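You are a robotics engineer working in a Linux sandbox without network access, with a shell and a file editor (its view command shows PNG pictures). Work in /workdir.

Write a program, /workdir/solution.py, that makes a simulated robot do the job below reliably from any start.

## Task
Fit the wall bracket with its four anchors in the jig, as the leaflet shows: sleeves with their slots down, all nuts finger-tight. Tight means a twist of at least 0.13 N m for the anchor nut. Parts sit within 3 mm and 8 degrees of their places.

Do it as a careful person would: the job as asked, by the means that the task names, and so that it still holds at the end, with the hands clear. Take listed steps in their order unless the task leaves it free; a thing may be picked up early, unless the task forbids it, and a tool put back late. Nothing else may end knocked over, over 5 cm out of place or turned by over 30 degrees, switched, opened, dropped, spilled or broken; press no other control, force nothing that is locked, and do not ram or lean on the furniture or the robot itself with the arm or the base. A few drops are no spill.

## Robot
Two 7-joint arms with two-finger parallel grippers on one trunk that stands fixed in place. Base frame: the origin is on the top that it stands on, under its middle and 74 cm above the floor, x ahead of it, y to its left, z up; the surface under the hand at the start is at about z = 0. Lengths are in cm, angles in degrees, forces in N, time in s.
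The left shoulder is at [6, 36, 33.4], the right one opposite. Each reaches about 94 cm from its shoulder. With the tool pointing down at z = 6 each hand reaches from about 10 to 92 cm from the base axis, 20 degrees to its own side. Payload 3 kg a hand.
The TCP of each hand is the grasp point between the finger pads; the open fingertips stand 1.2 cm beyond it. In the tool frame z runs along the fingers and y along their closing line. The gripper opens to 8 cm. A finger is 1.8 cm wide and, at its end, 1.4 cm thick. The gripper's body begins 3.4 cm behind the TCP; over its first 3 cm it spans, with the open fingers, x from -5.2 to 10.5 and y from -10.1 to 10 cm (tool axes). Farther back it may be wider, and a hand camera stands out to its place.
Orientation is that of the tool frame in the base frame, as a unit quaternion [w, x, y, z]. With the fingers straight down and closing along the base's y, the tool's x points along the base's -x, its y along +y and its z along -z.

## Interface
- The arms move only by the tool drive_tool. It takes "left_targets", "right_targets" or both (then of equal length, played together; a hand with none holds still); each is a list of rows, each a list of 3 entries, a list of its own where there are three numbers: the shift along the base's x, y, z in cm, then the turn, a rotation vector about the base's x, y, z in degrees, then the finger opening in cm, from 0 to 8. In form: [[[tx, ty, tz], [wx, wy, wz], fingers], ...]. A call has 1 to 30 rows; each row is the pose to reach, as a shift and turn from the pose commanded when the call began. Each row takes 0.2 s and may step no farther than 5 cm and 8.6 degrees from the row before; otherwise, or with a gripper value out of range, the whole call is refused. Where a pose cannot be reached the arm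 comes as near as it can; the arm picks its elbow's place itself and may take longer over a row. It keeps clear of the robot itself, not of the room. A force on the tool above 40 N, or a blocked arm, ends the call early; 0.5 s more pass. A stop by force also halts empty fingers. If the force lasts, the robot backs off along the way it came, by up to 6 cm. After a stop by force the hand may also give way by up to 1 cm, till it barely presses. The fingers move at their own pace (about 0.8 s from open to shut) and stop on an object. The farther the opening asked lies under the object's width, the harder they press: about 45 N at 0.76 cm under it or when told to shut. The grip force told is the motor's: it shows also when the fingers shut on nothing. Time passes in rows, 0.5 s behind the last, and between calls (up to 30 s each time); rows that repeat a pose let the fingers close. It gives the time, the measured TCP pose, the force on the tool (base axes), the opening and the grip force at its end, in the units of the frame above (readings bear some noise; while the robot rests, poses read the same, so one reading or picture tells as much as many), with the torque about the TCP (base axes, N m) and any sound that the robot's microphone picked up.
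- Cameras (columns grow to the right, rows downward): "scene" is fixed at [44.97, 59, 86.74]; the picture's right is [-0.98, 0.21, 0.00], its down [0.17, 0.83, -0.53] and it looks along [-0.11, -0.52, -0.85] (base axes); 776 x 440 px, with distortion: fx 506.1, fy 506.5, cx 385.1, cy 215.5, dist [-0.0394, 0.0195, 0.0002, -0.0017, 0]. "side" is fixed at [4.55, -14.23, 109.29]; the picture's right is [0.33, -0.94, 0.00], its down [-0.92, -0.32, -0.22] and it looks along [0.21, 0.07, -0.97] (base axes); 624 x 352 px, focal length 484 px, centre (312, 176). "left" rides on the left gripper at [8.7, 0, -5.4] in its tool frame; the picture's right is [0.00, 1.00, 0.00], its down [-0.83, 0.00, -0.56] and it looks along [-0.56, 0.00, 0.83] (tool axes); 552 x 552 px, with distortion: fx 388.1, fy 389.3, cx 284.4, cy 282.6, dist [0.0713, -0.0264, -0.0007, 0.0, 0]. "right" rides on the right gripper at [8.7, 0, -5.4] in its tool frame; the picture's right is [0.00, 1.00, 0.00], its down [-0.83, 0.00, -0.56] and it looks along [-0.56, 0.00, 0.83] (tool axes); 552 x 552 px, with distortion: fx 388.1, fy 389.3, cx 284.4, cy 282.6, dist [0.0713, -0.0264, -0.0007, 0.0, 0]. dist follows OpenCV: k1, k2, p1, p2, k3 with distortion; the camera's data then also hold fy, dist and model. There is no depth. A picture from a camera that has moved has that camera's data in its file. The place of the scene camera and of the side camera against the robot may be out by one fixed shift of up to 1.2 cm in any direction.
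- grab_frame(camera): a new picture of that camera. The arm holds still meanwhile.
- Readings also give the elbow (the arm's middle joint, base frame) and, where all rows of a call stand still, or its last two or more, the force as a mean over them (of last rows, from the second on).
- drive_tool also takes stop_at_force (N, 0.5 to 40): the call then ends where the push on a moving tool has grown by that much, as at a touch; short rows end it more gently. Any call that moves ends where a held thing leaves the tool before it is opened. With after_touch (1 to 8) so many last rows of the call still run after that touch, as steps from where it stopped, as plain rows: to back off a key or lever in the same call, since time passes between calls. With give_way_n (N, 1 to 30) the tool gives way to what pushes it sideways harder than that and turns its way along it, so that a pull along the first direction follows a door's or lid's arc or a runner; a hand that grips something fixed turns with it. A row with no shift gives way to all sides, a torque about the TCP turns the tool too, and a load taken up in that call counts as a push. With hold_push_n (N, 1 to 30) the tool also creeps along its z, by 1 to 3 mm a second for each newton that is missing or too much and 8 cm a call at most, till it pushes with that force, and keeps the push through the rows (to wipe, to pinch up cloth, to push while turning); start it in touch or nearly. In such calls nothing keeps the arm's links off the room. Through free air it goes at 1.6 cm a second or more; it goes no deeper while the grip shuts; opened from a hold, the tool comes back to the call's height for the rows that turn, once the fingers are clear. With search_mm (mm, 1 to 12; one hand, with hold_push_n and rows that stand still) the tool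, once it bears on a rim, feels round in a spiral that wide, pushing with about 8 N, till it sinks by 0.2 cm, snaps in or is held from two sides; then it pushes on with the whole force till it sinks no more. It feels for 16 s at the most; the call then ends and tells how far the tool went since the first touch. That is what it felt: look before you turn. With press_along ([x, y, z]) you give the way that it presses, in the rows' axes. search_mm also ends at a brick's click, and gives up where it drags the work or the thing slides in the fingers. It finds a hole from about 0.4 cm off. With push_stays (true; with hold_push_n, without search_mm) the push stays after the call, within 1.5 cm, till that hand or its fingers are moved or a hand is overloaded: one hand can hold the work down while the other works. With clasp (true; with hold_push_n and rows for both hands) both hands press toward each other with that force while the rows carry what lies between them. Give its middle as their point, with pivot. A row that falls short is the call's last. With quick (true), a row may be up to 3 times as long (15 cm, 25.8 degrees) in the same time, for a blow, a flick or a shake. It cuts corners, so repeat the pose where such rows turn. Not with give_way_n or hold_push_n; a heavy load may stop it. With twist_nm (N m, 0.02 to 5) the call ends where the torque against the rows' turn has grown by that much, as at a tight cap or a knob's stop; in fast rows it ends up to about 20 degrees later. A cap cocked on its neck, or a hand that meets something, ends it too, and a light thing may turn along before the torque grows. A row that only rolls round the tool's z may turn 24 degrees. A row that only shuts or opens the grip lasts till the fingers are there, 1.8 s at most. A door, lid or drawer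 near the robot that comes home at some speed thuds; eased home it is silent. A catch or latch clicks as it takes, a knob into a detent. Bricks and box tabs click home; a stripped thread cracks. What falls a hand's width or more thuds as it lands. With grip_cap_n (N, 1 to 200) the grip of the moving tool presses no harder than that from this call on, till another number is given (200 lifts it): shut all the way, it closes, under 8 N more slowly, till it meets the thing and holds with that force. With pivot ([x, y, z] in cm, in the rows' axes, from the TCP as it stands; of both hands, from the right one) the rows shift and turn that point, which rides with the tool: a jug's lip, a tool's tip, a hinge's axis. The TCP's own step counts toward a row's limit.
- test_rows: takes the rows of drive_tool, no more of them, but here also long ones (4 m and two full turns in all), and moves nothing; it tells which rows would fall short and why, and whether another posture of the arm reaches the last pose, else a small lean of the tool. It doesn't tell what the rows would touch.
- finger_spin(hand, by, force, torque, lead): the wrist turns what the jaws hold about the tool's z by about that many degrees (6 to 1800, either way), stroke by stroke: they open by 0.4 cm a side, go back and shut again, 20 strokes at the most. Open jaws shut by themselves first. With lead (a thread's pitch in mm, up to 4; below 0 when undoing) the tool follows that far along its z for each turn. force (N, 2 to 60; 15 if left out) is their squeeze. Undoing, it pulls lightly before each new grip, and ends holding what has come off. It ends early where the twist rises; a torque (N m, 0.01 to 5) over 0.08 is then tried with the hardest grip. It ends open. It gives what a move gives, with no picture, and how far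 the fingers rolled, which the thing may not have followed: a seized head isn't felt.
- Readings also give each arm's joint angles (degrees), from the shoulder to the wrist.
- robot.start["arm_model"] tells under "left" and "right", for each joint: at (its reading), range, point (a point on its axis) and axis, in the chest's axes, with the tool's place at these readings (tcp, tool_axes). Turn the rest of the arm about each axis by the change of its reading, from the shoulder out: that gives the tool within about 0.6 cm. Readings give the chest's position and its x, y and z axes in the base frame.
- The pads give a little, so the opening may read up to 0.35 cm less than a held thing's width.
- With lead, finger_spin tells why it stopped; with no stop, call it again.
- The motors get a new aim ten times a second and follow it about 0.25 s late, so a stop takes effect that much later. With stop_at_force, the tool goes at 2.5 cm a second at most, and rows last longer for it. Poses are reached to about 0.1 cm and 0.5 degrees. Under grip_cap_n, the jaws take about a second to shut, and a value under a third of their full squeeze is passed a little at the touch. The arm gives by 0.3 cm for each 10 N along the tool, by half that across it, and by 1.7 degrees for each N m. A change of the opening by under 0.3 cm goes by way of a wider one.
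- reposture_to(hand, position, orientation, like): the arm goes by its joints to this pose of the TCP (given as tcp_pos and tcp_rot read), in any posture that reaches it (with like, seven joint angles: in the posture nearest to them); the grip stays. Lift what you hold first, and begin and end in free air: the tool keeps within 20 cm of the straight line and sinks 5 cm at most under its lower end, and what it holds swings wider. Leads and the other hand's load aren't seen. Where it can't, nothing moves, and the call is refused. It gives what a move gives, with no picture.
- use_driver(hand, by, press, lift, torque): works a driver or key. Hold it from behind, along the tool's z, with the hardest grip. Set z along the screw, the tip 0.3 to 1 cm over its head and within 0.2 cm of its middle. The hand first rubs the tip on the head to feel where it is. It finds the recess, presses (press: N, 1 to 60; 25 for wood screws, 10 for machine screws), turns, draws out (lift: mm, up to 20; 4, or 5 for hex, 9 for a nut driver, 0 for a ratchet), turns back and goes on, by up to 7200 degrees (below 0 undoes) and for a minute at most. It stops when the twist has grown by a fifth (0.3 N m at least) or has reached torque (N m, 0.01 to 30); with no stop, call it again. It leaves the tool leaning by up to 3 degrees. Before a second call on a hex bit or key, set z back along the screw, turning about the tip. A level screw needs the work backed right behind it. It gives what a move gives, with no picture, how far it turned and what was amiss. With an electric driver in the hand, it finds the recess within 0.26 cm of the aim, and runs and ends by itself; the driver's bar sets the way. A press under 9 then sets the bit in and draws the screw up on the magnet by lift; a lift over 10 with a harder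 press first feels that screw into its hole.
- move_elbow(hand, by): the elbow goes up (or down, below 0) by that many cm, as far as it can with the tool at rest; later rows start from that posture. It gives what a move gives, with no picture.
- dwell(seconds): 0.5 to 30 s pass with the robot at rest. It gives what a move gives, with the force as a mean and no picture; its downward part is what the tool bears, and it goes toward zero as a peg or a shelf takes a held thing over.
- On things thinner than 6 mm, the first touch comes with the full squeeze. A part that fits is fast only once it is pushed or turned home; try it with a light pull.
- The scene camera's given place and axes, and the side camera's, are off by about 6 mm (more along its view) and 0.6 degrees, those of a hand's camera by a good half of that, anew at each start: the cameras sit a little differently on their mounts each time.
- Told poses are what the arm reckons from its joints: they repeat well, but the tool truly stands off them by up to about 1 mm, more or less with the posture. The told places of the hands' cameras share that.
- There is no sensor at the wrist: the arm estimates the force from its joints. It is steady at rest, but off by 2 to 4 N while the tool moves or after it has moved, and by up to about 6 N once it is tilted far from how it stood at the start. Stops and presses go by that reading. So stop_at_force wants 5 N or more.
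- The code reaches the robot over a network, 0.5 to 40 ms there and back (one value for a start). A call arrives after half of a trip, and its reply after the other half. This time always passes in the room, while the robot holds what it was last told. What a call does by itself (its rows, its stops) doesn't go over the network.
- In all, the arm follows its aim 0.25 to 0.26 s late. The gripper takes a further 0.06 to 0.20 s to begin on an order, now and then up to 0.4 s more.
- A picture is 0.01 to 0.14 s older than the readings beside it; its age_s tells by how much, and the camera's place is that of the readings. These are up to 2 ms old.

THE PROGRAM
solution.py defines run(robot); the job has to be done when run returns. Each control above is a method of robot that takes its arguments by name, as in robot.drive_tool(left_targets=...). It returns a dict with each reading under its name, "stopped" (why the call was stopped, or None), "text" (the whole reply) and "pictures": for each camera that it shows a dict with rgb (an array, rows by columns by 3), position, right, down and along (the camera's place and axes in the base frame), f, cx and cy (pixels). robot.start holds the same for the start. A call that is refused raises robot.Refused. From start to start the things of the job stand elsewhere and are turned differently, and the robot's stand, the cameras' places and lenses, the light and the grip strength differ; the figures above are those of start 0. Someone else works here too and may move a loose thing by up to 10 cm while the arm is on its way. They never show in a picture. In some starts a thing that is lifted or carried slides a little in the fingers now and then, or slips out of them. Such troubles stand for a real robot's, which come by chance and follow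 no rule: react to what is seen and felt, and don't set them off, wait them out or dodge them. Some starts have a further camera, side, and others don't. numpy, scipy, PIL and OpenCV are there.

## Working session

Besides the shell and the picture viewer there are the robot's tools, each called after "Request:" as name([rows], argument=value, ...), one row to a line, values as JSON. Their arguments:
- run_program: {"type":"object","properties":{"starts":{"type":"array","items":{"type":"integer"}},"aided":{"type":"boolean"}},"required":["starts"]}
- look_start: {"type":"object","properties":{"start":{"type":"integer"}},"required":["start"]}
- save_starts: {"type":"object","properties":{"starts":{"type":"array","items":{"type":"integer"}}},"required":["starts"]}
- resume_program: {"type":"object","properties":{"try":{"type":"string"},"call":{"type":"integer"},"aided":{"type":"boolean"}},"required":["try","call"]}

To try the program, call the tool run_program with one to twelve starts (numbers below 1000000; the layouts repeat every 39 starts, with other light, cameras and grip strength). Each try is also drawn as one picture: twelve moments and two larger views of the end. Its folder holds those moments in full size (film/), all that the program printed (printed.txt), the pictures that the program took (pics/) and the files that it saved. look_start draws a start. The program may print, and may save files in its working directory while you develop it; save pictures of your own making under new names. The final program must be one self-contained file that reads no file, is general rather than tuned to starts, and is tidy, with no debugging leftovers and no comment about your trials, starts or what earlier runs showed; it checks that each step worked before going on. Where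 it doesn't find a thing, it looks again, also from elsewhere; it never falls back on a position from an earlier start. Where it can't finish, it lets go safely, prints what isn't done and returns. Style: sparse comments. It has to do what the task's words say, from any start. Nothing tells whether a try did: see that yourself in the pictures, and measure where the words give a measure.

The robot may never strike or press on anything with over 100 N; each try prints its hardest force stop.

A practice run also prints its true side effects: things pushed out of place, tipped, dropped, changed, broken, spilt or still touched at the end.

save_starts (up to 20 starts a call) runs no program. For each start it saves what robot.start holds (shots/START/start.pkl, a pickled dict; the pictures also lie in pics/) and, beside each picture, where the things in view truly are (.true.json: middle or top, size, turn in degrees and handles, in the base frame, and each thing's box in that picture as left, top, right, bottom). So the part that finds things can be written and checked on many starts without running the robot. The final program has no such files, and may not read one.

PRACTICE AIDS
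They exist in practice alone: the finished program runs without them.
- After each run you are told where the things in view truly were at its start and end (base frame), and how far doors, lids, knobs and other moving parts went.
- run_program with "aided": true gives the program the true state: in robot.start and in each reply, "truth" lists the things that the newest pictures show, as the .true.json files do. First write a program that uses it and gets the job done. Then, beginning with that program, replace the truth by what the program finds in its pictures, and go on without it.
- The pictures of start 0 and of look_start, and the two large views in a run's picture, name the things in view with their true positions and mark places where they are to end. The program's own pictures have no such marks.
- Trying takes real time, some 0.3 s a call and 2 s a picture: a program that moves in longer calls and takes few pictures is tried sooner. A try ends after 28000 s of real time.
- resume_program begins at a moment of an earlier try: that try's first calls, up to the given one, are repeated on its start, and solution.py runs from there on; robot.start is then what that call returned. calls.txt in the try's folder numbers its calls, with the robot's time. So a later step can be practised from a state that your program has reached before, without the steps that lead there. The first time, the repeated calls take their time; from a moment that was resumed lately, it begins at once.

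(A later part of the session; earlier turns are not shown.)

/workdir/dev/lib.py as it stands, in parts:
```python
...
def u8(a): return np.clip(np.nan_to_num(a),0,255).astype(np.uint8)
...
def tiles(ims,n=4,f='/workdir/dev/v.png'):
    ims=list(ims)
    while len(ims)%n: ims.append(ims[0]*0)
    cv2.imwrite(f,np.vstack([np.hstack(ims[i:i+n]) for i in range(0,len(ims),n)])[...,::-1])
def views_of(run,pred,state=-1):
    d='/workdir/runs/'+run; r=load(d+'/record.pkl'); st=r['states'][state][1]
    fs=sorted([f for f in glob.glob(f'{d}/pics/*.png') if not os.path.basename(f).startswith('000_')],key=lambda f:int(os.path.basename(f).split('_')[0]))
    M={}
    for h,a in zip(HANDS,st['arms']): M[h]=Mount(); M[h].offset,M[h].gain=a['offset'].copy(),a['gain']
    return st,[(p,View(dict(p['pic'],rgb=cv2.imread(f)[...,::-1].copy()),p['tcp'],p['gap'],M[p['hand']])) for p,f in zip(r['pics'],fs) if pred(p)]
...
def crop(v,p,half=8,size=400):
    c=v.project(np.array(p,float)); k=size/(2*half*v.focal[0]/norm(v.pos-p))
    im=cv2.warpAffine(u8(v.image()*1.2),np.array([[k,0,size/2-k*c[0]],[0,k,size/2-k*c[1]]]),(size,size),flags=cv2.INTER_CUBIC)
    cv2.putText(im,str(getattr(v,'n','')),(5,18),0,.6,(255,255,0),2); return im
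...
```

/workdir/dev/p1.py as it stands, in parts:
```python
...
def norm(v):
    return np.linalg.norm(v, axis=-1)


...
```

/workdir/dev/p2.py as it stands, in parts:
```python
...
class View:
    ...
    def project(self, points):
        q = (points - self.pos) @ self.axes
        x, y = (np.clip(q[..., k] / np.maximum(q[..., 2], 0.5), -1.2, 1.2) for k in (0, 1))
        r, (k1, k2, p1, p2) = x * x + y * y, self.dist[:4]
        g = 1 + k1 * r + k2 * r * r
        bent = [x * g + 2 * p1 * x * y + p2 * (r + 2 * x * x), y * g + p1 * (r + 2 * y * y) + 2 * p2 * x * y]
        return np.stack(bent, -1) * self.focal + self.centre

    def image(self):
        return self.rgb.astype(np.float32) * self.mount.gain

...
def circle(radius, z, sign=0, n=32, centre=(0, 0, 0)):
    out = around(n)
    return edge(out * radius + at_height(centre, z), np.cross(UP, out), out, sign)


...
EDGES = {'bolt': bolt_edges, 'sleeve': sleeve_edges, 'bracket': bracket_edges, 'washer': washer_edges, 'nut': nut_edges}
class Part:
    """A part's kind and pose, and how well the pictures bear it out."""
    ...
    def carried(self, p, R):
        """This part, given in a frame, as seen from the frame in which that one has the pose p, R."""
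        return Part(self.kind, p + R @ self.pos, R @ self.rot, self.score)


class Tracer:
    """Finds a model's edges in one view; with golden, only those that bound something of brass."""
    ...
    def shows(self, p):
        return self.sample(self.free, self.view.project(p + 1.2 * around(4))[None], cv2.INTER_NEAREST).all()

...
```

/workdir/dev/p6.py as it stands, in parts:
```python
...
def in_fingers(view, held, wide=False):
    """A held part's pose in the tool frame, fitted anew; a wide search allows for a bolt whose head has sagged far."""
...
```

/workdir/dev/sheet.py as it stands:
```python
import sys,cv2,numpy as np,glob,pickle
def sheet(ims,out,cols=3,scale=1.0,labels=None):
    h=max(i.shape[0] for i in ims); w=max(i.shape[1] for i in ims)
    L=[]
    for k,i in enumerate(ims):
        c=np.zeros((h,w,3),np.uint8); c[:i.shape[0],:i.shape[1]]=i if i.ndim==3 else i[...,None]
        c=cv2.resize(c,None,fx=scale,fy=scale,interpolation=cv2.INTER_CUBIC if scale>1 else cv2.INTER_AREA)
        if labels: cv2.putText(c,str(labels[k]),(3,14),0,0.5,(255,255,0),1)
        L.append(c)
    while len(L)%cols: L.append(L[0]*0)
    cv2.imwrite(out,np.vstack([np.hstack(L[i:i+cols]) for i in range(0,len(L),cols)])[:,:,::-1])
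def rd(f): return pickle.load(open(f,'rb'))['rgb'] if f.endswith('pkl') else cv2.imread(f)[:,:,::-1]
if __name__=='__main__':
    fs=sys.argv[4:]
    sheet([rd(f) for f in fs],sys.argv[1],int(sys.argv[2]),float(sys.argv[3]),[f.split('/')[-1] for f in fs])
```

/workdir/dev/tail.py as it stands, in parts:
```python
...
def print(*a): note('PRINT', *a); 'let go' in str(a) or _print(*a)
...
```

```bash
cd /workdir/dev; cat p2.py
```

```text
CAMERA_AT = np.array([8.68, 0.0, -5.42])
CAMERA_AXES = np.array([[0, -0.8263, -0.5632], [1, 0, 0], [0, -0.5632, 0.8263]])
CLOSE_RANGE_TRIM = np.array([0, 0.06, 0, 0, 0, 0])
TABLE_COLOUR = np.array([88.0, 125.0, 114.0])


class Mount:
    """How a hand camera truly sits (shift and turn in its own axes), and its colour cast."""

    def __init__(self):
        self.offset = np.zeros(6)
        self.gain = np.ones(3, np.float32)


class View:
    """A picture of a hand camera with its geometry."""

    def __init__(self, picture, tcp, gap, mount):
        self.rgb, self.tcp, self.gap, self.mount = picture['rgb'], tcp, gap, mount
        told = np.array([picture['right'], picture['down'], picture['along']]).T
        self.rot = Rotation.from_matrix(told @ CAMERA_AXES.T).as_matrix()
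        self.focal = np.array([picture['f'], picture.get('fy', picture['f'])])
        self.centre = np.array([picture['cx'], picture['cy']])
        self.dist = np.array(picture.get('dist', np.zeros(5)), float)
        self.size = np.array(self.rgb.shape[1::-1])
        self.update()

    def update(self):
        told = self.rot @ CAMERA_AXES
        self.pos = self.tcp + self.rot @ CAMERA_AT + told @ self.mount.offset[:3]
        self.axes = told @ turn(self.mount.offset[3:], 1)

    def project(self, points):
        q = (points - self.pos) @ self.axes
        x, y = (np.clip(q[..., k] / np.maximum(q[..., 2], 0.5), -1.2, 1.2) for k in (0, 1))
        r, (k1, k2, p1, p2) = x * x + y * y, self.dist[:4]
        g = 1 + k1 * r + k2 * r * r
        bent = [x * g + 2 * p1 * x * y + p2 * (r + 2 * x * x), y * g + p1 * (r + 2 * y * y) + 2 * p2 * x * y]
        return np.stack(bent, -1) * self.focal + self.centre

    def image(self):
        return self.rgb.astype(np.float32) * self.mount.gain

    def open_area(self, pad=0.45):
        """Mask of the pixels that the fingers leave free."""
        mask = np.ones(self.size[::-1], np.uint8)
        for side in (-1, 1):
            inner = self.gap / 2 - pad / 2
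            for span in (((1.0 + pad, inner, 1.7 + pad), (-0.9, inner, 1.7 + pad)),
                         ((-0.4, inner + 0.8, 1.0 + pad), (-3.4, inner + 0.8, 2.4 + pad))):
                corners = [[x, side * (y0 + y), z] for z, y0, w in span for y in (0, w) for x in (-1.0, 1.0)]
                pixels = self.project(self.tcp + np.array(corners) @ self.rot.T)
                cv2.fillConvexPoly(mask, cv2.convexHull(pixels.astype(np.int32)), 0)
        mask[[0, 1, -2, -1]] = mask[:, [0, 1, -2, -1]] = 0
        return mask

    def pixels(self, grid, z):
        coarse = self.project(np.dstack([grid.coarse, np.full(grid.coarse.shape[:2], z)])).astype(np.float32)
        return cv2.resize(coarse, None, fx=grid.STRIDE, fy=grid.STRIDE)[grid.crop]

    def flatten(self, grid, z, free):
        """The picture as seen from above on the level z, and where it holds."""
        pixels = self.pixels(grid, z)
        valid = cv2.remap(free, pixels, None, cv2.INTER_NEAREST)
        return cv2.remap(self.image(), pixels, None, cv2.INTER_LINEAR), valid


class Grid:
    """A raster on the table: rows along x, columns along y."""
    STRIDE = 8

    def __init__(self, low, high, scale):
        self.low, self.scale = np.array(low, float), scale
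        self.shape = tuple(np.ceil((np.array(high) - low) * scale).astype(int))
        n, k = self.STRIDE, [np.arange(-1, s // self.STRIDE + 2) for s in self.shape]
        self.coarse = self.place(np.dstack(np.meshgrid(*k, indexing='ij')) * n + (n - 1) / 2)
        self.crop = np.s_[n:n + self.shape[0], n:n + self.shape[1]]

    def place(self, cell):
        return self.low + np.asarray(cell) / self.scale

    def places(self):
        return self.place(np.moveaxis(np.indices(self.shape), 0, -1))

    def cell(self, p):
        return (np.asarray(p)[..., :2] - self.low) * self.scale

    def read(self, raster, p):
        return map_coordinates(raster, np.moveaxis(self.cell(p), -1, 0), order=1)


def balance(views):
    """Sets a camera's colour gain by the table's green."""
    pixels = np.concatenate([v.rgb[:380:4, ::4].reshape(-1, 3) for v in views]).astype(np.float32) + 1
    green = (pixels[:, 1] + pixels[:, 2]) / 2 / pixels[:, 0]
    table = pixels[(green > np.percentile(green, 60)) & (green < np.percentile(green, 95))]
    views[0].mount.gain = (TABLE_COLOUR / np.median(table, 0)).astype(np.float32)


# Part sizes. A part's own z runs along its axis, from its lower end as it is fitted.
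DECK, RAIL = 1.2, 2.0
JIG_HALF, SOCKET_RADIUS, SOCKET_TOP = np.array([6.1, 8.88]), 1.84, 2.2
CORNERS = np.array([[3.2, 5.2, 0], [3.2, -5.2, 0], [-3.2, 5.2, 0], [-3.2, -5.2, 0]])
CROSSWISE = (0, 3, 1, 2)
PLATE_HALF, PLATE_TOP, LUG_TOP = np.array([4.8, 7.0]), 0.4, 4.6
LENGTH = {'bolt': 9.4, 'sleeve': 6.0, 'bracket': LUG_TOP, 'washer': 0.25, 'nut': 1.0}
RADIUS = {'bolt': 0.6, 'sleeve': 0.8, 'bracket': 1.65, 'washer': 1.3, 'nut': 0.95}
SEAT = {'bolt': DECK, 'sleeve': 2.8, 'bracket': 8.8, 'washer': 9.2, 'nut': 9.45}
TIP = DECK + LENGTH['bolt']
RODS, RINGS = ('bolt', 'sleeve'), ('washer', 'nut')
BLANK = 2


def edge(points, along, outward, sign):
    """Edge samples; sign is 1 where the outer side is the brighter one, 0 where that is unknown, BLANK on a plain face."""
    n = len(points)
    return np.c_[points, np.broadcast_to(along, (n, 3)), np.broadcast_to(outward, (n, 3)), np.broadcast_to(sign, n)]


def line(a, b, outward, sign=0, n=8):
    a, b = np.array(a, float), np.array(b, float)
    return edge(a + np.outer((np.arange(n) + 0.5) / n, b - a), unit(b - a), outward, sign)


def around(n, start=0.0):
    angle = np.radians(start + np.arange(n) * 360 / n)
    return np.c_[np.cos(angle), np.sin(angle), np.zeros(n)]


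def circle(radius, z, sign=0, n=32, centre=(0, 0, 0)):
    out = around(n)
    return edge(out * radius + at_height(centre, z), np.cross(UP, out), out, sign)


def faces(edges, eye, by=0.0):
    """Which edge samples lie on the side that is turned to the eye."""
    return (unit(eye - edges[:, :3]) * edges[:, 6:9]).sum(1) > by


def rim(radius, low, high, eye, sign=0, n=32, centre=(0, 0, 0)):
    """The two arcs that bound a cylinder as seen from above."""
    top, foot = circle(radius, high, sign, n, centre), circle(radius, low, sign, n, centre)
    return np.where(faces(top, eye)[:, None], foot, top)


def flanks(radius, low, high, eye, n=12):
    far = max(norm(eye[:2]), 1e-6)
    if far < radius * 1.6:
        return np.zeros((0, 10))
    outs = [rz(heading(eye) + s * np.degrees(np.arccos(radius / far))) @ EX for s in (-1, 1)]
    n = int(np.clip(2.5 * n * far / norm(eye - high * UP), 3, n))
    return np.vstack([line(o * radius + low * UP, o * radius + high * UP, o, 0, n) for o in outs])


def slab(half, top, eye, sign, n):
    out = []
    for k, s in itertools.product((0, 1), (-1, 1)):
        normal, run = s * np.eye(3)[k], 0.92 * half[1 - k] * np.eye(3)[1 - k]
        near = normal @ eye > half[k]
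        middle = normal * half[k] + UP * (0 if near else top)
        if not (near and sign < 0):
            out.append(line(middle - run, middle + run, normal, sign, n))
    return np.vstack(out)


def barrel(radius, low, high, eye):
    ends = [circle(radius, z, 0, 28) for z in (low, high)]
    ends = [end if shown else end[faces(end, eye)] for end, shown in zip(ends, (eye[2] < low, eye[2] > high))]
    return np.vstack(ends + [flanks(radius, low, high, eye, int(2 * (high - low)) + 1)])


def bore(radius, low, high, eye, sign=0):
    if low - 0.15 * norm(eye) < eye[2] < high + 0.15 * norm(eye):
        return np.zeros((0, 10))
    return circle(radius, high if eye[2] > high else low, sign, 28)


def hexagon(low, high, eye, n=5):
    """The bounds of a hex prism whose flats face along its x."""
    out, normals = [], around(6)
    near = normals @ eye > 0.95
    for k, normal in enumerate(normals):
        run = 0.42 * np.cross(UP, normal)
        for z, shown in ((low, eye[2] < low), (high, eye[2] > high)):
            if near[k] or shown:
                out.append(line(0.95 * normal + z * UP - run, 0.95 * normal + z * UP + run, normal, 0, n))
        if near[k] or near[k - 1]:
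            corner, count = unit(normal + normals[k - 1]), 1 + int(6 * norm(unit(eye)[:2]) ** 2)
            out.append(line(1.09 * corner + (low + 0.1) * UP, 1.09 * corner + (high - 0.1) * UP, corner, 0, count))
    return np.vstack(out)


def jig_edges(eye):
    rings = [rim(SOCKET_RADIUS, DECK, SOCKET_TOP, eye, 1, 40, c) for c in CORNERS]
    return np.vstack(rings + [slab(JIG_HALF, DECK, eye, -1, 24)])


def tip_edges(eye, low=8.3):
    """The threaded end of a bolt."""
    shoulder, sides, ray = circle(0.59, 9.22, 0, 28), flanks(0.59, low, 9.22, eye, 8), eye - 9.4 * UP
    if ray[2] < 0:
        return np.vstack([shoulder[faces(shoulder, eye)], sides])
    plain = [circle(0.25, 9.4, BLANK, 10), circle(0.1, 9.4, BLANK, 6)] if norm(ray) < min(24, 1.6 * ray[2]) else []
    return np.vstack([circle(0.46, 9.4, 0, 20), shoulder[~faces(shoulder, eye, 0.1)], sides, *plain])


def head_edges(eye):
    """A bolt's head, as far as the shank leaves it in sight."""
    head = hexagon(0.15, 0.8, eye)
    ray = eye - head[:, :3]
    share = -(head[:, :2] * ray[:, :2]).sum(1) / (ray[:, :2] ** 2).sum(1)
    nearest = head[:, :3] + ray * np.clip(share, 0, 9.4 / max(eye[2], 9.4))[:, None]
    return head[norm(nearest[:, :2]) > np.interp(nearest[:, 2], (0.78, 0.8, 2.2), (0, 0.85, 0.62))]


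def bolt_edges(eye):
    return np.vstack([tip_edges(eye, 6.0), flanks(0.6, 2.2, 6.0, eye, 8), head_edges(eye)])


def stud_edges(eye):
    """A bolt whose head is sunk in a hole."""
    return np.vstack([tip_edges(eye, 6.0), flanks(0.6, 2.6, 6.0, eye, 8)])


def sleeve_edges(eye):
    return np.vstack([barrel(0.8, 0, 6, eye), bore(0.63, 0, 6, eye, 1)])


def washer_outline(eye):
    return barrel(1.293, 0, 0.25, eye)


def washer_edges(eye):
    return np.vstack([washer_outline(eye), bore(0.65, 0, 0.25, eye)])


def nut_edges(eye):
    return np.vstack([hexagon(0, 1, eye), bore(0.6, 0, 1, eye)])


def bracket_edges(eye):
    holes = [rim(0.72, PLATE_TOP, 0, eye, -1, 20, c) for c in CORNERS]
    return np.vstack(holes + [slab(PLATE_HALF, PLATE_TOP, eye, 1, 24)])


def propped_edges(eye):
    """A bracket with its own shadow behind its holes."""
    holes = [circle(0.72, PLATE_TOP, 0, 8, c) for c in CORNERS]
    return np.vstack(holes + [slab(PLATE_HALF, PLATE_TOP, eye, 1, 24)])


EDGES = {'bolt': bolt_edges, 'sleeve': sleeve_edges, 'bracket': bracket_edges, 'washer': washer_edges, 'nut': nut_edges}


class Part:
    """A part's kind and pose, and how well the pictures bear it out."""

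    def __init__(self, kind, pos, rot=np.eye(3), score=0.0):
        self.kind, self.pos, self.rot, self.score = kind, np.array(pos, float), rot, score
        self.axis = rot[:, 2]
        self.middle = self.pos + self.axis * LENGTH[kind] / 2
        self.top = self.pos + self.axis * LENGTH[kind]
        self.tilt = np.degrees(np.arccos(np.clip(self.axis[2], -1, 1)))
        self.lying = self.tilt > (20 if kind in RODS else 50)
        self.yaw = heading(self.axis if self.lying else rot[:, 0])

    @classmethod
    def centred(cls, kind, middle, rot, score=0.0):
        return cls(kind, middle - rot[:, 2] * LENGTH[kind] / 2, rot, score)

    def carried(self, p, R):
        """This part, given in a frame, as seen from the frame in which that one has the pose p, R."""
        return Part(self.kind, p + R @ self.pos, R @ self.rot, self.score)


class Tracer:
    """Finds a model's edges in one view; with golden, only those that bound something of brass."""

    def __init__(self, view, hidden=None, golden=False):
        self.view, self.free = view, view.open_area()
        if hidden is not None:
            cv2.fillConvexPoly(self.free, cv2.convexHull(view.project(hidden).astype(np.int32)), 0)
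        self.smooth = cv2.GaussianBlur(view.image(), (0, 0), 0.8)
        if golden:
            self.smooth = cv2.GaussianBlur(np.dstack([300 * np.clip(tints(view.image())[0], 0.02, 0.22)] * 3), (0, 0), 1.0)

    def shows(self, p):
        return self.sample(self.free, self.view.project(p + 1.2 * around(4))[None], cv2.INTER_NEAREST).all()

    def locate(self, edges, R, t):
        """Pixels of the edge samples, their outward normals, and which of them are in sight."""
        points = edges[:, :3] @ R.T + t
        pixels = self.view.project(points)
        run = unit(self.view.project(points + 0.01 * edges[:, 3:6] @ R.T) - pixels)
        normals = run[:, ::-1] * [1, -1]
        outward = self.view.project(points + 0.01 * edges[:, 6:9] @ R.T) - pixels
        normals *= np.where((outward * normals).sum(1) < 0, -1, 1)[:, None]
        return pixels, normals, self.sample(self.free, pixels[:, None], cv2.INTER_NEAREST)[:, 0] > 0

    @staticmethod
    def sample(raster, pixels, how=cv2.INTER_LINEAR):
        return cv2.remap(raster, pixels.astype(np.float32), None, how)

    def step(self, pixels, normals, signs):
        """The contrast across each edge, for pixels of shape (edges, trials, 2)."""
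        half = 0.5 * normals[:, None]
        change = self.sample(self.smooth, pixels + half) - self.sample(self.smooth, pixels - half)
        return np.where(np.abs(signs[:, None]) != 1, norm(change) / 1.73, change.mean(2) * signs[:, None])

    def score(self, edges, R, t, shifts):
        """How well the picture bears the model out at each shift (summed), and the number of samples."""
        if len(edges) < 4:
            return np.zeros(len(shifts)), 0
        pixels, normals, seen = self.locate(edges, R, t)
        if seen.sum() < 4:
            return np.zeros(len(shifts)), 0
        edges, pixels, normals = edges[seen], pixels[seen], normals[seen]
        points = edges[:, :3] @ R.T + t
        slope = np.stack([self.view.project(points + 0.1 * axis) - pixels for axis in np.eye(3)], 1) * 10
        pixels = pixels[:, None] + shifts @ slope
        across = self.step(pixels, normals, edges[:, 9])
        along = self.step(pixels, normals[:, ::-1] * [1, -1], np.zeros(len(edges)))
        blank = edges[:, 9] == BLANK
        clean = np.maximum(np.where(blank[:, None], np.hypot(across, along) - 3, across - 0.8 * along - 0.5), 0)
        return np.where(blank, -1.5, 1) @ (clean / (clean + 4)), (~blank).sum()

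    def trace(self, edges, R, t, reach):
        """The clearest edge within reach (pixels) of each sample, with its normal and weight."""
        pixels, normals, seen = self.locate(edges, R, t)
        offsets = np.arange(-reach, reach + 0.01, 0.25)
        contrast = self.step(pixels[:, None] + offsets[:, None] * normals[:, None], normals, edges[:, 9])
        contrast = cv2.GaussianBlur(contrast.astype(np.float32), (7, 1), 1.5)
        before, here, after = contrast[:, :-2], contrast[:, 1:-1], contrast[:, 2:]
        peaks = np.where((here >= before) & (here > after), here * (1 - 0.6 * (offsets[1:-1] / reach) ** 2), 0)
        best = np.arange(len(edges)), peaks.argmax(1)
        a, b, c = before[best], here[best], after[best]
        offset = offsets[1:-1][best[1]] + 0.125 * (a - c) / np.minimum(a - 2 * b + c, -1e-6)
        strength = np.maximum(peaks[best] - 1.5, 0) * seen * (edges[:, 9] != BLANK)
        return pixels + offset.clip(-reach, reach)[:, None] * normals, normals, strength / (strength + 4)


def fit(tracers, model, place, guess, spread, reaches=(4, 2.5, 2), start=None):
    """Robust least squares of place(x, view) -> (R, t) on the traced edges; spread is each number's prior."""
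    guess, spread = np.array(guess, float), np.array(spread, float)
    x = guess if start is None else np.array(start, float)
    for reach in reaches:
        marks = []
        for tracer in tracers:
            R, t = place(x, tracer.view)
            edges = model((tracer.view.pos - t) @ R)
            marks.append((tracer.view, edges[:, :3], *tracer.trace(edges, R, t, reach)))

        def misses(y):
            poses = ((view, *place(y, view), points, found, normals) for view, points, found, normals, _ in marks)
            return np.concatenate([((view.project(points @ R.T + t) - found) * normals).sum(1)
                                   for view, R, t, points, found, normals in poses])

        miss, trust = misses(x), np.concatenate([mark[-1] for mark in marks])
        J = np.stack([(misses(x + 0.01 * step) - miss) / 0.01 for step in np.diag(spread)], 1)
        off, step = (x - guess) / spread, np.zeros(len(x))
        for _ in range(8):
            weighted = J.T * (trust / (1 + ((miss + J @ step) / max(0.5, reach / 3)) ** 2))
            step = -np.linalg.solve(weighted @ J + np.eye(len(x)), weighted @ miss + off)
        x = x + step * spread
    return x


def support(tracers, model, place, x, shifts=np.zeros((1, 3))):
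    """The share of the model's outline that the pictures bear out, for each shift."""
    total, count, full = 0, 0, 0
    for tracer in tracers:
        R, t = place(x, tracer.view)
        edges = model((tracer.view.pos - t) @ R)
        score, seen = tracer.score(edges, R, t, shifts)
        total, count, full = total + score, count + seen, max(full, len(edges))
    return total / max(count, 0.6 * full, 1)


def upright(x, view=None):
    return rz(x[3]), np.array(x[:3])


def calibrate(views, jig):
    """Fits the jig's x, y, z and yaw together with the mount of the camera that took the views."""
    mount = views[0].mount

    def place(x, view):
        mount.offset = x[4:]
        view.update()
        return upright(x)

    tracers = [Tracer(v) for v in views]
    x = fit(tracers, jig_edges, place, np.r_[jig, np.zeros(6)], [2, 2, 0.05, 5] + [0.5] * 6, (14, 10, 7, 4, 2.5, 2),
            np.r_[jig, mount.offset])
    score = support(tracers, jig_edges, place, x)[0]
    mount.offset = x[4:] + CLOSE_RANGE_TRIM
    return x[:4], score


def lattice(*spans):
    """All combinations of the steps within the reaches, given as (reach, step) for each axis."""
    steps = [np.arange(-round(reach / step), round(reach / step) + 1) * step for reach, step in spans]
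    return np.array(list(itertools.product(*steps)))


def model_of(part):
    if part.kind == 'bracket' and part.tilt > 3:
        return propped_edges
    return stud_edges if part.kind == 'bolt' and not part.lying else EDGES[part.kind]


def seek(tracers, guesses, reach=0.4, model=None, close=False):
    """The guesses, each shifted to where the pictures bear it out best, the best one first."""
    step = 0.06 if close else max(0.08, reach / 6)
    shifts, out = lattice((reach, step), (reach, step), (0, 1)), []
    for part in guesses:
        scores = support(tracers, model or model_of(part), lambda x, view: (part.rot, part.pos), None, shifts)
        scores -= 0.08 * close * norm(shifts)
        out.append(Part(part.kind, part.pos + shifts[scores.argmax()], part.rot, scores.max()))
    return sorted(out, key=lambda part: -part.score)


def refine(tracers, part, rise=0.05, lean=0.3, model=None, reaches=(3.5, 2.5, 2)):
    """Fits a part that is about known; rise and lean tell how free its height and its tilt are."""
    model = model or model_of(part)

    def place(x, view=None):
        R = turn(x[3:], 1) @ part.rot
        return R, part.middle + x[:3] - R[:, 2] * LENGTH[part.kind] / 2

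    x = fit(tracers, model, place, np.zeros(6), [0.3, 0.3, rise, lean, lean, 8], reaches)
    return Part(part.kind, *place(x)[::-1], support(tracers, model, place, x)[0])


def spun(part, angles):
    return [Part.centred(part.kind, part.middle, rz(a) @ part.rot) for a in angles]


def flipped(part):
    return Part.centred(part.kind, part.middle, part.rot @ turn(EX, 180), part.score)


def slot_side(tracers, sleeve):
    """Above zero where the sleeve's slots show at its own lower end, below where they show at the other."""
    total = 0.0
    for tracer in tracers:
        eye = (tracer.view.pos - sleeve.pos) @ sleeve.rot
        if norm(eye[:2]) < 0.3 * abs(eye[2] - 3):
            continue
        ring = 0.8 * around(90, heading(eye) - 64)[:33]
        points = ring[:, None] + np.r_[np.linspace(0.3, 2.4, 12), np.linspace(3.6, 5.7, 12)][:, None] * UP
        pixels = tracer.view.project(points @ sleeve.rot.T + sleeve.pos)
        if tracer.sample(tracer.free, pixels, cv2.INTER_NEAREST).all():
            shade = np.median(np.log(tracer.sample(tracer.smooth, pixels).mean(2) + 10).reshape(-1, 2, 12), 2)
            dips = np.minimum(shade[:-8], shade[8:]) - shade[4:-4]
            total += dips[:, 0].max() - dips[:, 1].max()
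    return total
```

```bash
cd /workdir/dev; cat > t_if3.py <<'E'
from lib import *
import lib
run=sys.argv[1]
st,V=views_of(run,lambda p:p['held'] and p['held'][0]=='bolt' and 'check_load' in p['by'])
ims=[]
for k in map(int,sys.argv[2:]):
    p,v=V[k]; h=Part(*p['held']); im=u8(v.image()*1.2).copy(); print(p['call'], 'gap',p['gap'],'up in tool',v.rot[2], h.axis)
    for g,c in ((in_fingers(v,h),(255,0,255)),(in_fingers(v,h,True),(255,255,0))):
        w=g.carried(v.tcp,v.rot)
        e=EDGES[h.kind]((v.pos-w.pos)@w.rot); px=v.project(e[:,:3]@w.rot.T+w.pos)
        for q in px: cv2.circle(im,(int(q[0]),int(q[1])),1,c,-1)
    ims+= [u8(v.image()*1.2), im]
tiles(ims,2)
E
python3 t_if3.py 026_start553 -1 -5
```

```text
1064 gap 1.08 up in tool [-0.77 -0.01 -0.64] [-0.77  0.   -0.64]
  in fingers bolt [ 0.03  0.04 -0.11  0.18 -2.14  6.08] 0.3 grid [-0.06  0.06 -0.05  0.    0.   10.  ] 0.31
  in fingers bolt [-0.47  0.01 -0.43  0.01 65.98  9.68] 0.42 grid [-0.48  0.   -0.43  0.   66.   10.  ] 0.34
895 gap 1.12 up in tool [ 0. -0. -1.] [-0.95 -0.    0.32]
  in fingers bolt [ 0.16  0.03 -0.08  0.13  1.08  1.68] 0.45 grid [ 0.21  0.06 -0.14  0.    1.5   0.  ] 0.39
  in fingers bolt [ 0.07 -0.   -0.   -0.11  0.06  0.17] 0.38 grid [ 0.08  0.   -0.03  0.   -0.    0.  ] 0.39
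```

View /workdir/dev/v.png

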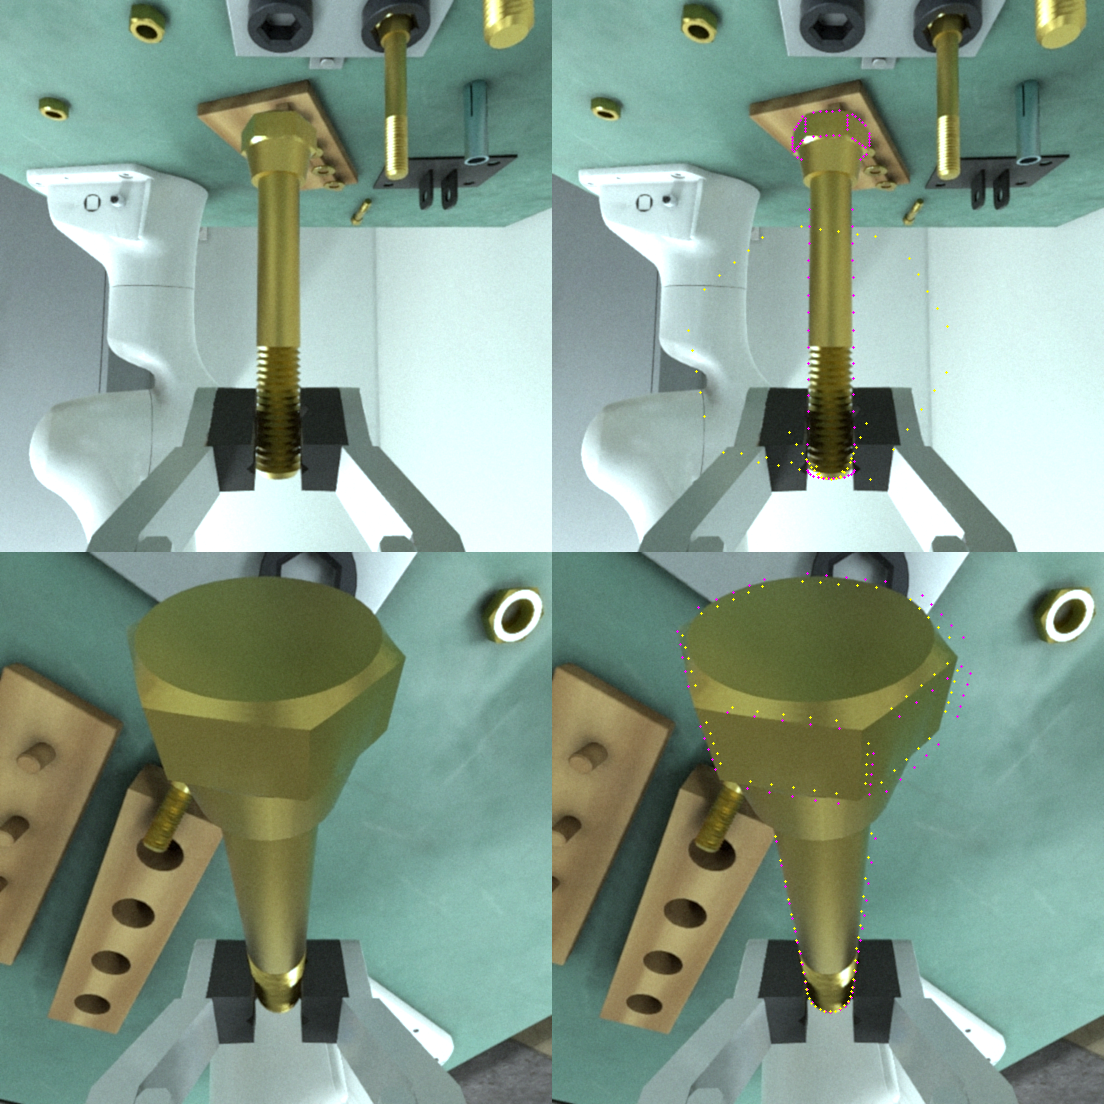

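```bash
cd /workdir/dev; cat > v5.py <<'E'
from lib import *
run=sys.argv[1]; P=np.array(eval(sys.argv[2]),float); lo,hi=int(sys.argv[3]),int(sys.argv[4]); half=float(sys.argv[5]) if len(sys.argv)>5 else 7
st,V=views_of(run,lambda p:lo<=p['call']<=hi)
V=[(p,v) for p,v in V if Tracer(v).shows(P)]
V.sort(key=lambda pv:norm(pv[1].pos-P))
for p,v in V: v.n=p['call']
print([v.n for p,v in V]); tiles([crop(v,P,half) for p,v in V[:8]],4)
E
grep -n "CHECKPOINT" ../runs/026_start548/log.txt | tail -8; python3 v5.py 026_start548 "(37.5,11.2,1.5)" 700 780; sed -n 1026,1034p ../runs/026_start548/log.txt | cut -c1-900;  sed -n 1107,1110p ../runs/026_start548/log.txt | cut -c1-900
```

```text
950:CHECKPOINT 23 sleeve 2 call 629 clock 944.7
957:CHECKPOINT 24 advance sleeve call 632 clock 947.2
1034:CHECKPOINT 25 advance sleeve call 686 clock 1012.0
1109:CHECKPOINT 26 advance sleeve call 735 clock 1099.5
1175:CHECKPOINT 27 advance sleeve call 780 clock 1170.9
1230:CHECKPOINT 28 advance sleeve call 819 clock 1225.9
1294:CHECKPOINT 29 advance sleeve call 864 clock 1291.1
1306:CHECKPOINT 30 end call 870 clock 1311.9
[776, 778, 780, 733, 735, 731, 742, 740, 738, 704, 768, 770, 751, 702, 706, 721, 766, 772]
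  call left reposture_to 1009.1 [31.17  8.05 30.63] 2.56 0.0 [1.4, -0.6, 0.2] [ 38.9 -11.5  -1.4 134.5  20.   85.5  31. ] #681 1178s ['head pan, tilt: [4.1, 63.2]']
  call left grab_frame None [31.17  8.05 30.63] 2.56 0.0 [1.4, -0.6, 0.2] [ 38.9 -11.5  -1.4 134.5  20.   85.5  31. ] #682 1179s 
  call left reposture_to 1010.5 [31.14 24.1  30.67] 2.56 0.1 [0.7, -0.3, 0.2] [ 19.6 -24.8  -1.8 146.3   9.7  91.3  15.7] #683 1180s ['head pan, tilt: [4.1, 63.2]']
  call left grab_frame None [31.14 24.1  30.67] 2.56 0.1 [0.7, -0.3, 0.2] [ 19.6 -24.8  -1.8 146.3   9.7  91.3  15.7] #684 1182s 
  call left reposture_to 1012.0 [31.13 40.07 30.62] 2.56 0.1 [1.0, 0.6, 0.2] [ -6.8 -27.8   0.4 148.6  -3.3  93.4  -5.8] #685 1183s ['head pan, tilt: [4.1, 63.2]']
  call left grab_frame None [31.13 40.07 30.62] 2.56 0.1 [1.0, 0.6, 0.2] [ -6.8 -27.8   0.4 148.6  -3.3  93.4  -5.8] #686 1184s 
survey [52.73 -1.5   0.    8.  ] {'washers': array([ 26.32, -28.91,  -0.06,  -4.64]), 'pegs': array([35.54, 23.62, -0.17, -0.22]), 'rack': array([16.82, 15.19, -0.16, -9.56])} <bracket [ 38.7  -27.5    2.31] y151 t0 s0.49> <sleeve [61.66 29.99  3.  ] y-0 t0 s0.43> <washer [ 29.19 -31.42   2.12] y0 t0 s0.79> <nut [ 19.61 -14.1    0.42] y21 t0 s0.77> <nut [36.05 44.06  0.45] y17 t0 s0.76> <nut [ 17.19 -29.38   0.48] y18 t0 s0.75> <nut [52.02 44.08  0.46] y30 t0 s0.75> <washer [ 29.45 -26.46   2.13] y0 t0 s0.71> <washer [ 29.76 -21.59   2.13] y0 t0 s0.69> <washer [ 29.58 -36.44   2.08] y0 t0 s0.68>
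LANDED sleeve [37.5, 11.2, 1.5] y 3.0 t 75 found <sleeve [35.24  3.16  5.83] y-0 t0 s0.00> off 9.41
CHECKPOINT 25 advance sleeve call 686 clock 1012.0
survey [52.4 -0.5  0.   8. ] {'washers': array([ 26.37, -28.95,  -0.07,  -4.57]), 'pegs': array([35.53, 23.6 , -0.11, -0.07]), 'rack': array([16.83, 15.16, -0.13, -9.61])} <bracket [ 38.71 -27.54   2.31] y151 t0 s0.51> <washer [ 29.23 -31.44   2.12] y0 t0 s0.77> <nut [51.97 44.03  0.49] y30 t0 s0.76> <nut [ 19.58 -14.1    0.5 ] y20 t0 s0.76> <nut [36.02 44.03  0.46] y18 t0 s0.76> <washer [ 29.76 -21.57   2.14] y0 t0 s0.74> <nut [ 17.22 -29.33   0.47] y17 t0 s0.74> <washer [ 29.44 -26.43   2.13] y0 t0 s0.72> <washer [ 29.56 -36.48   2.03] y0 t0 s0.68> <sleeve [37.53 11.18  1.49] y88 t77 s0.64>
LANDED sleeve [37.5, 11.2, 1.5] y 3.0 t 75 found <sleeve [37.53 11.18  1.49] y88 t77 s0.64> off 0.04
CHECKPOINT 26 advance sleeve call 735 clock 1099.5
PRINT Trying again: no hand can get at a sleeve
```

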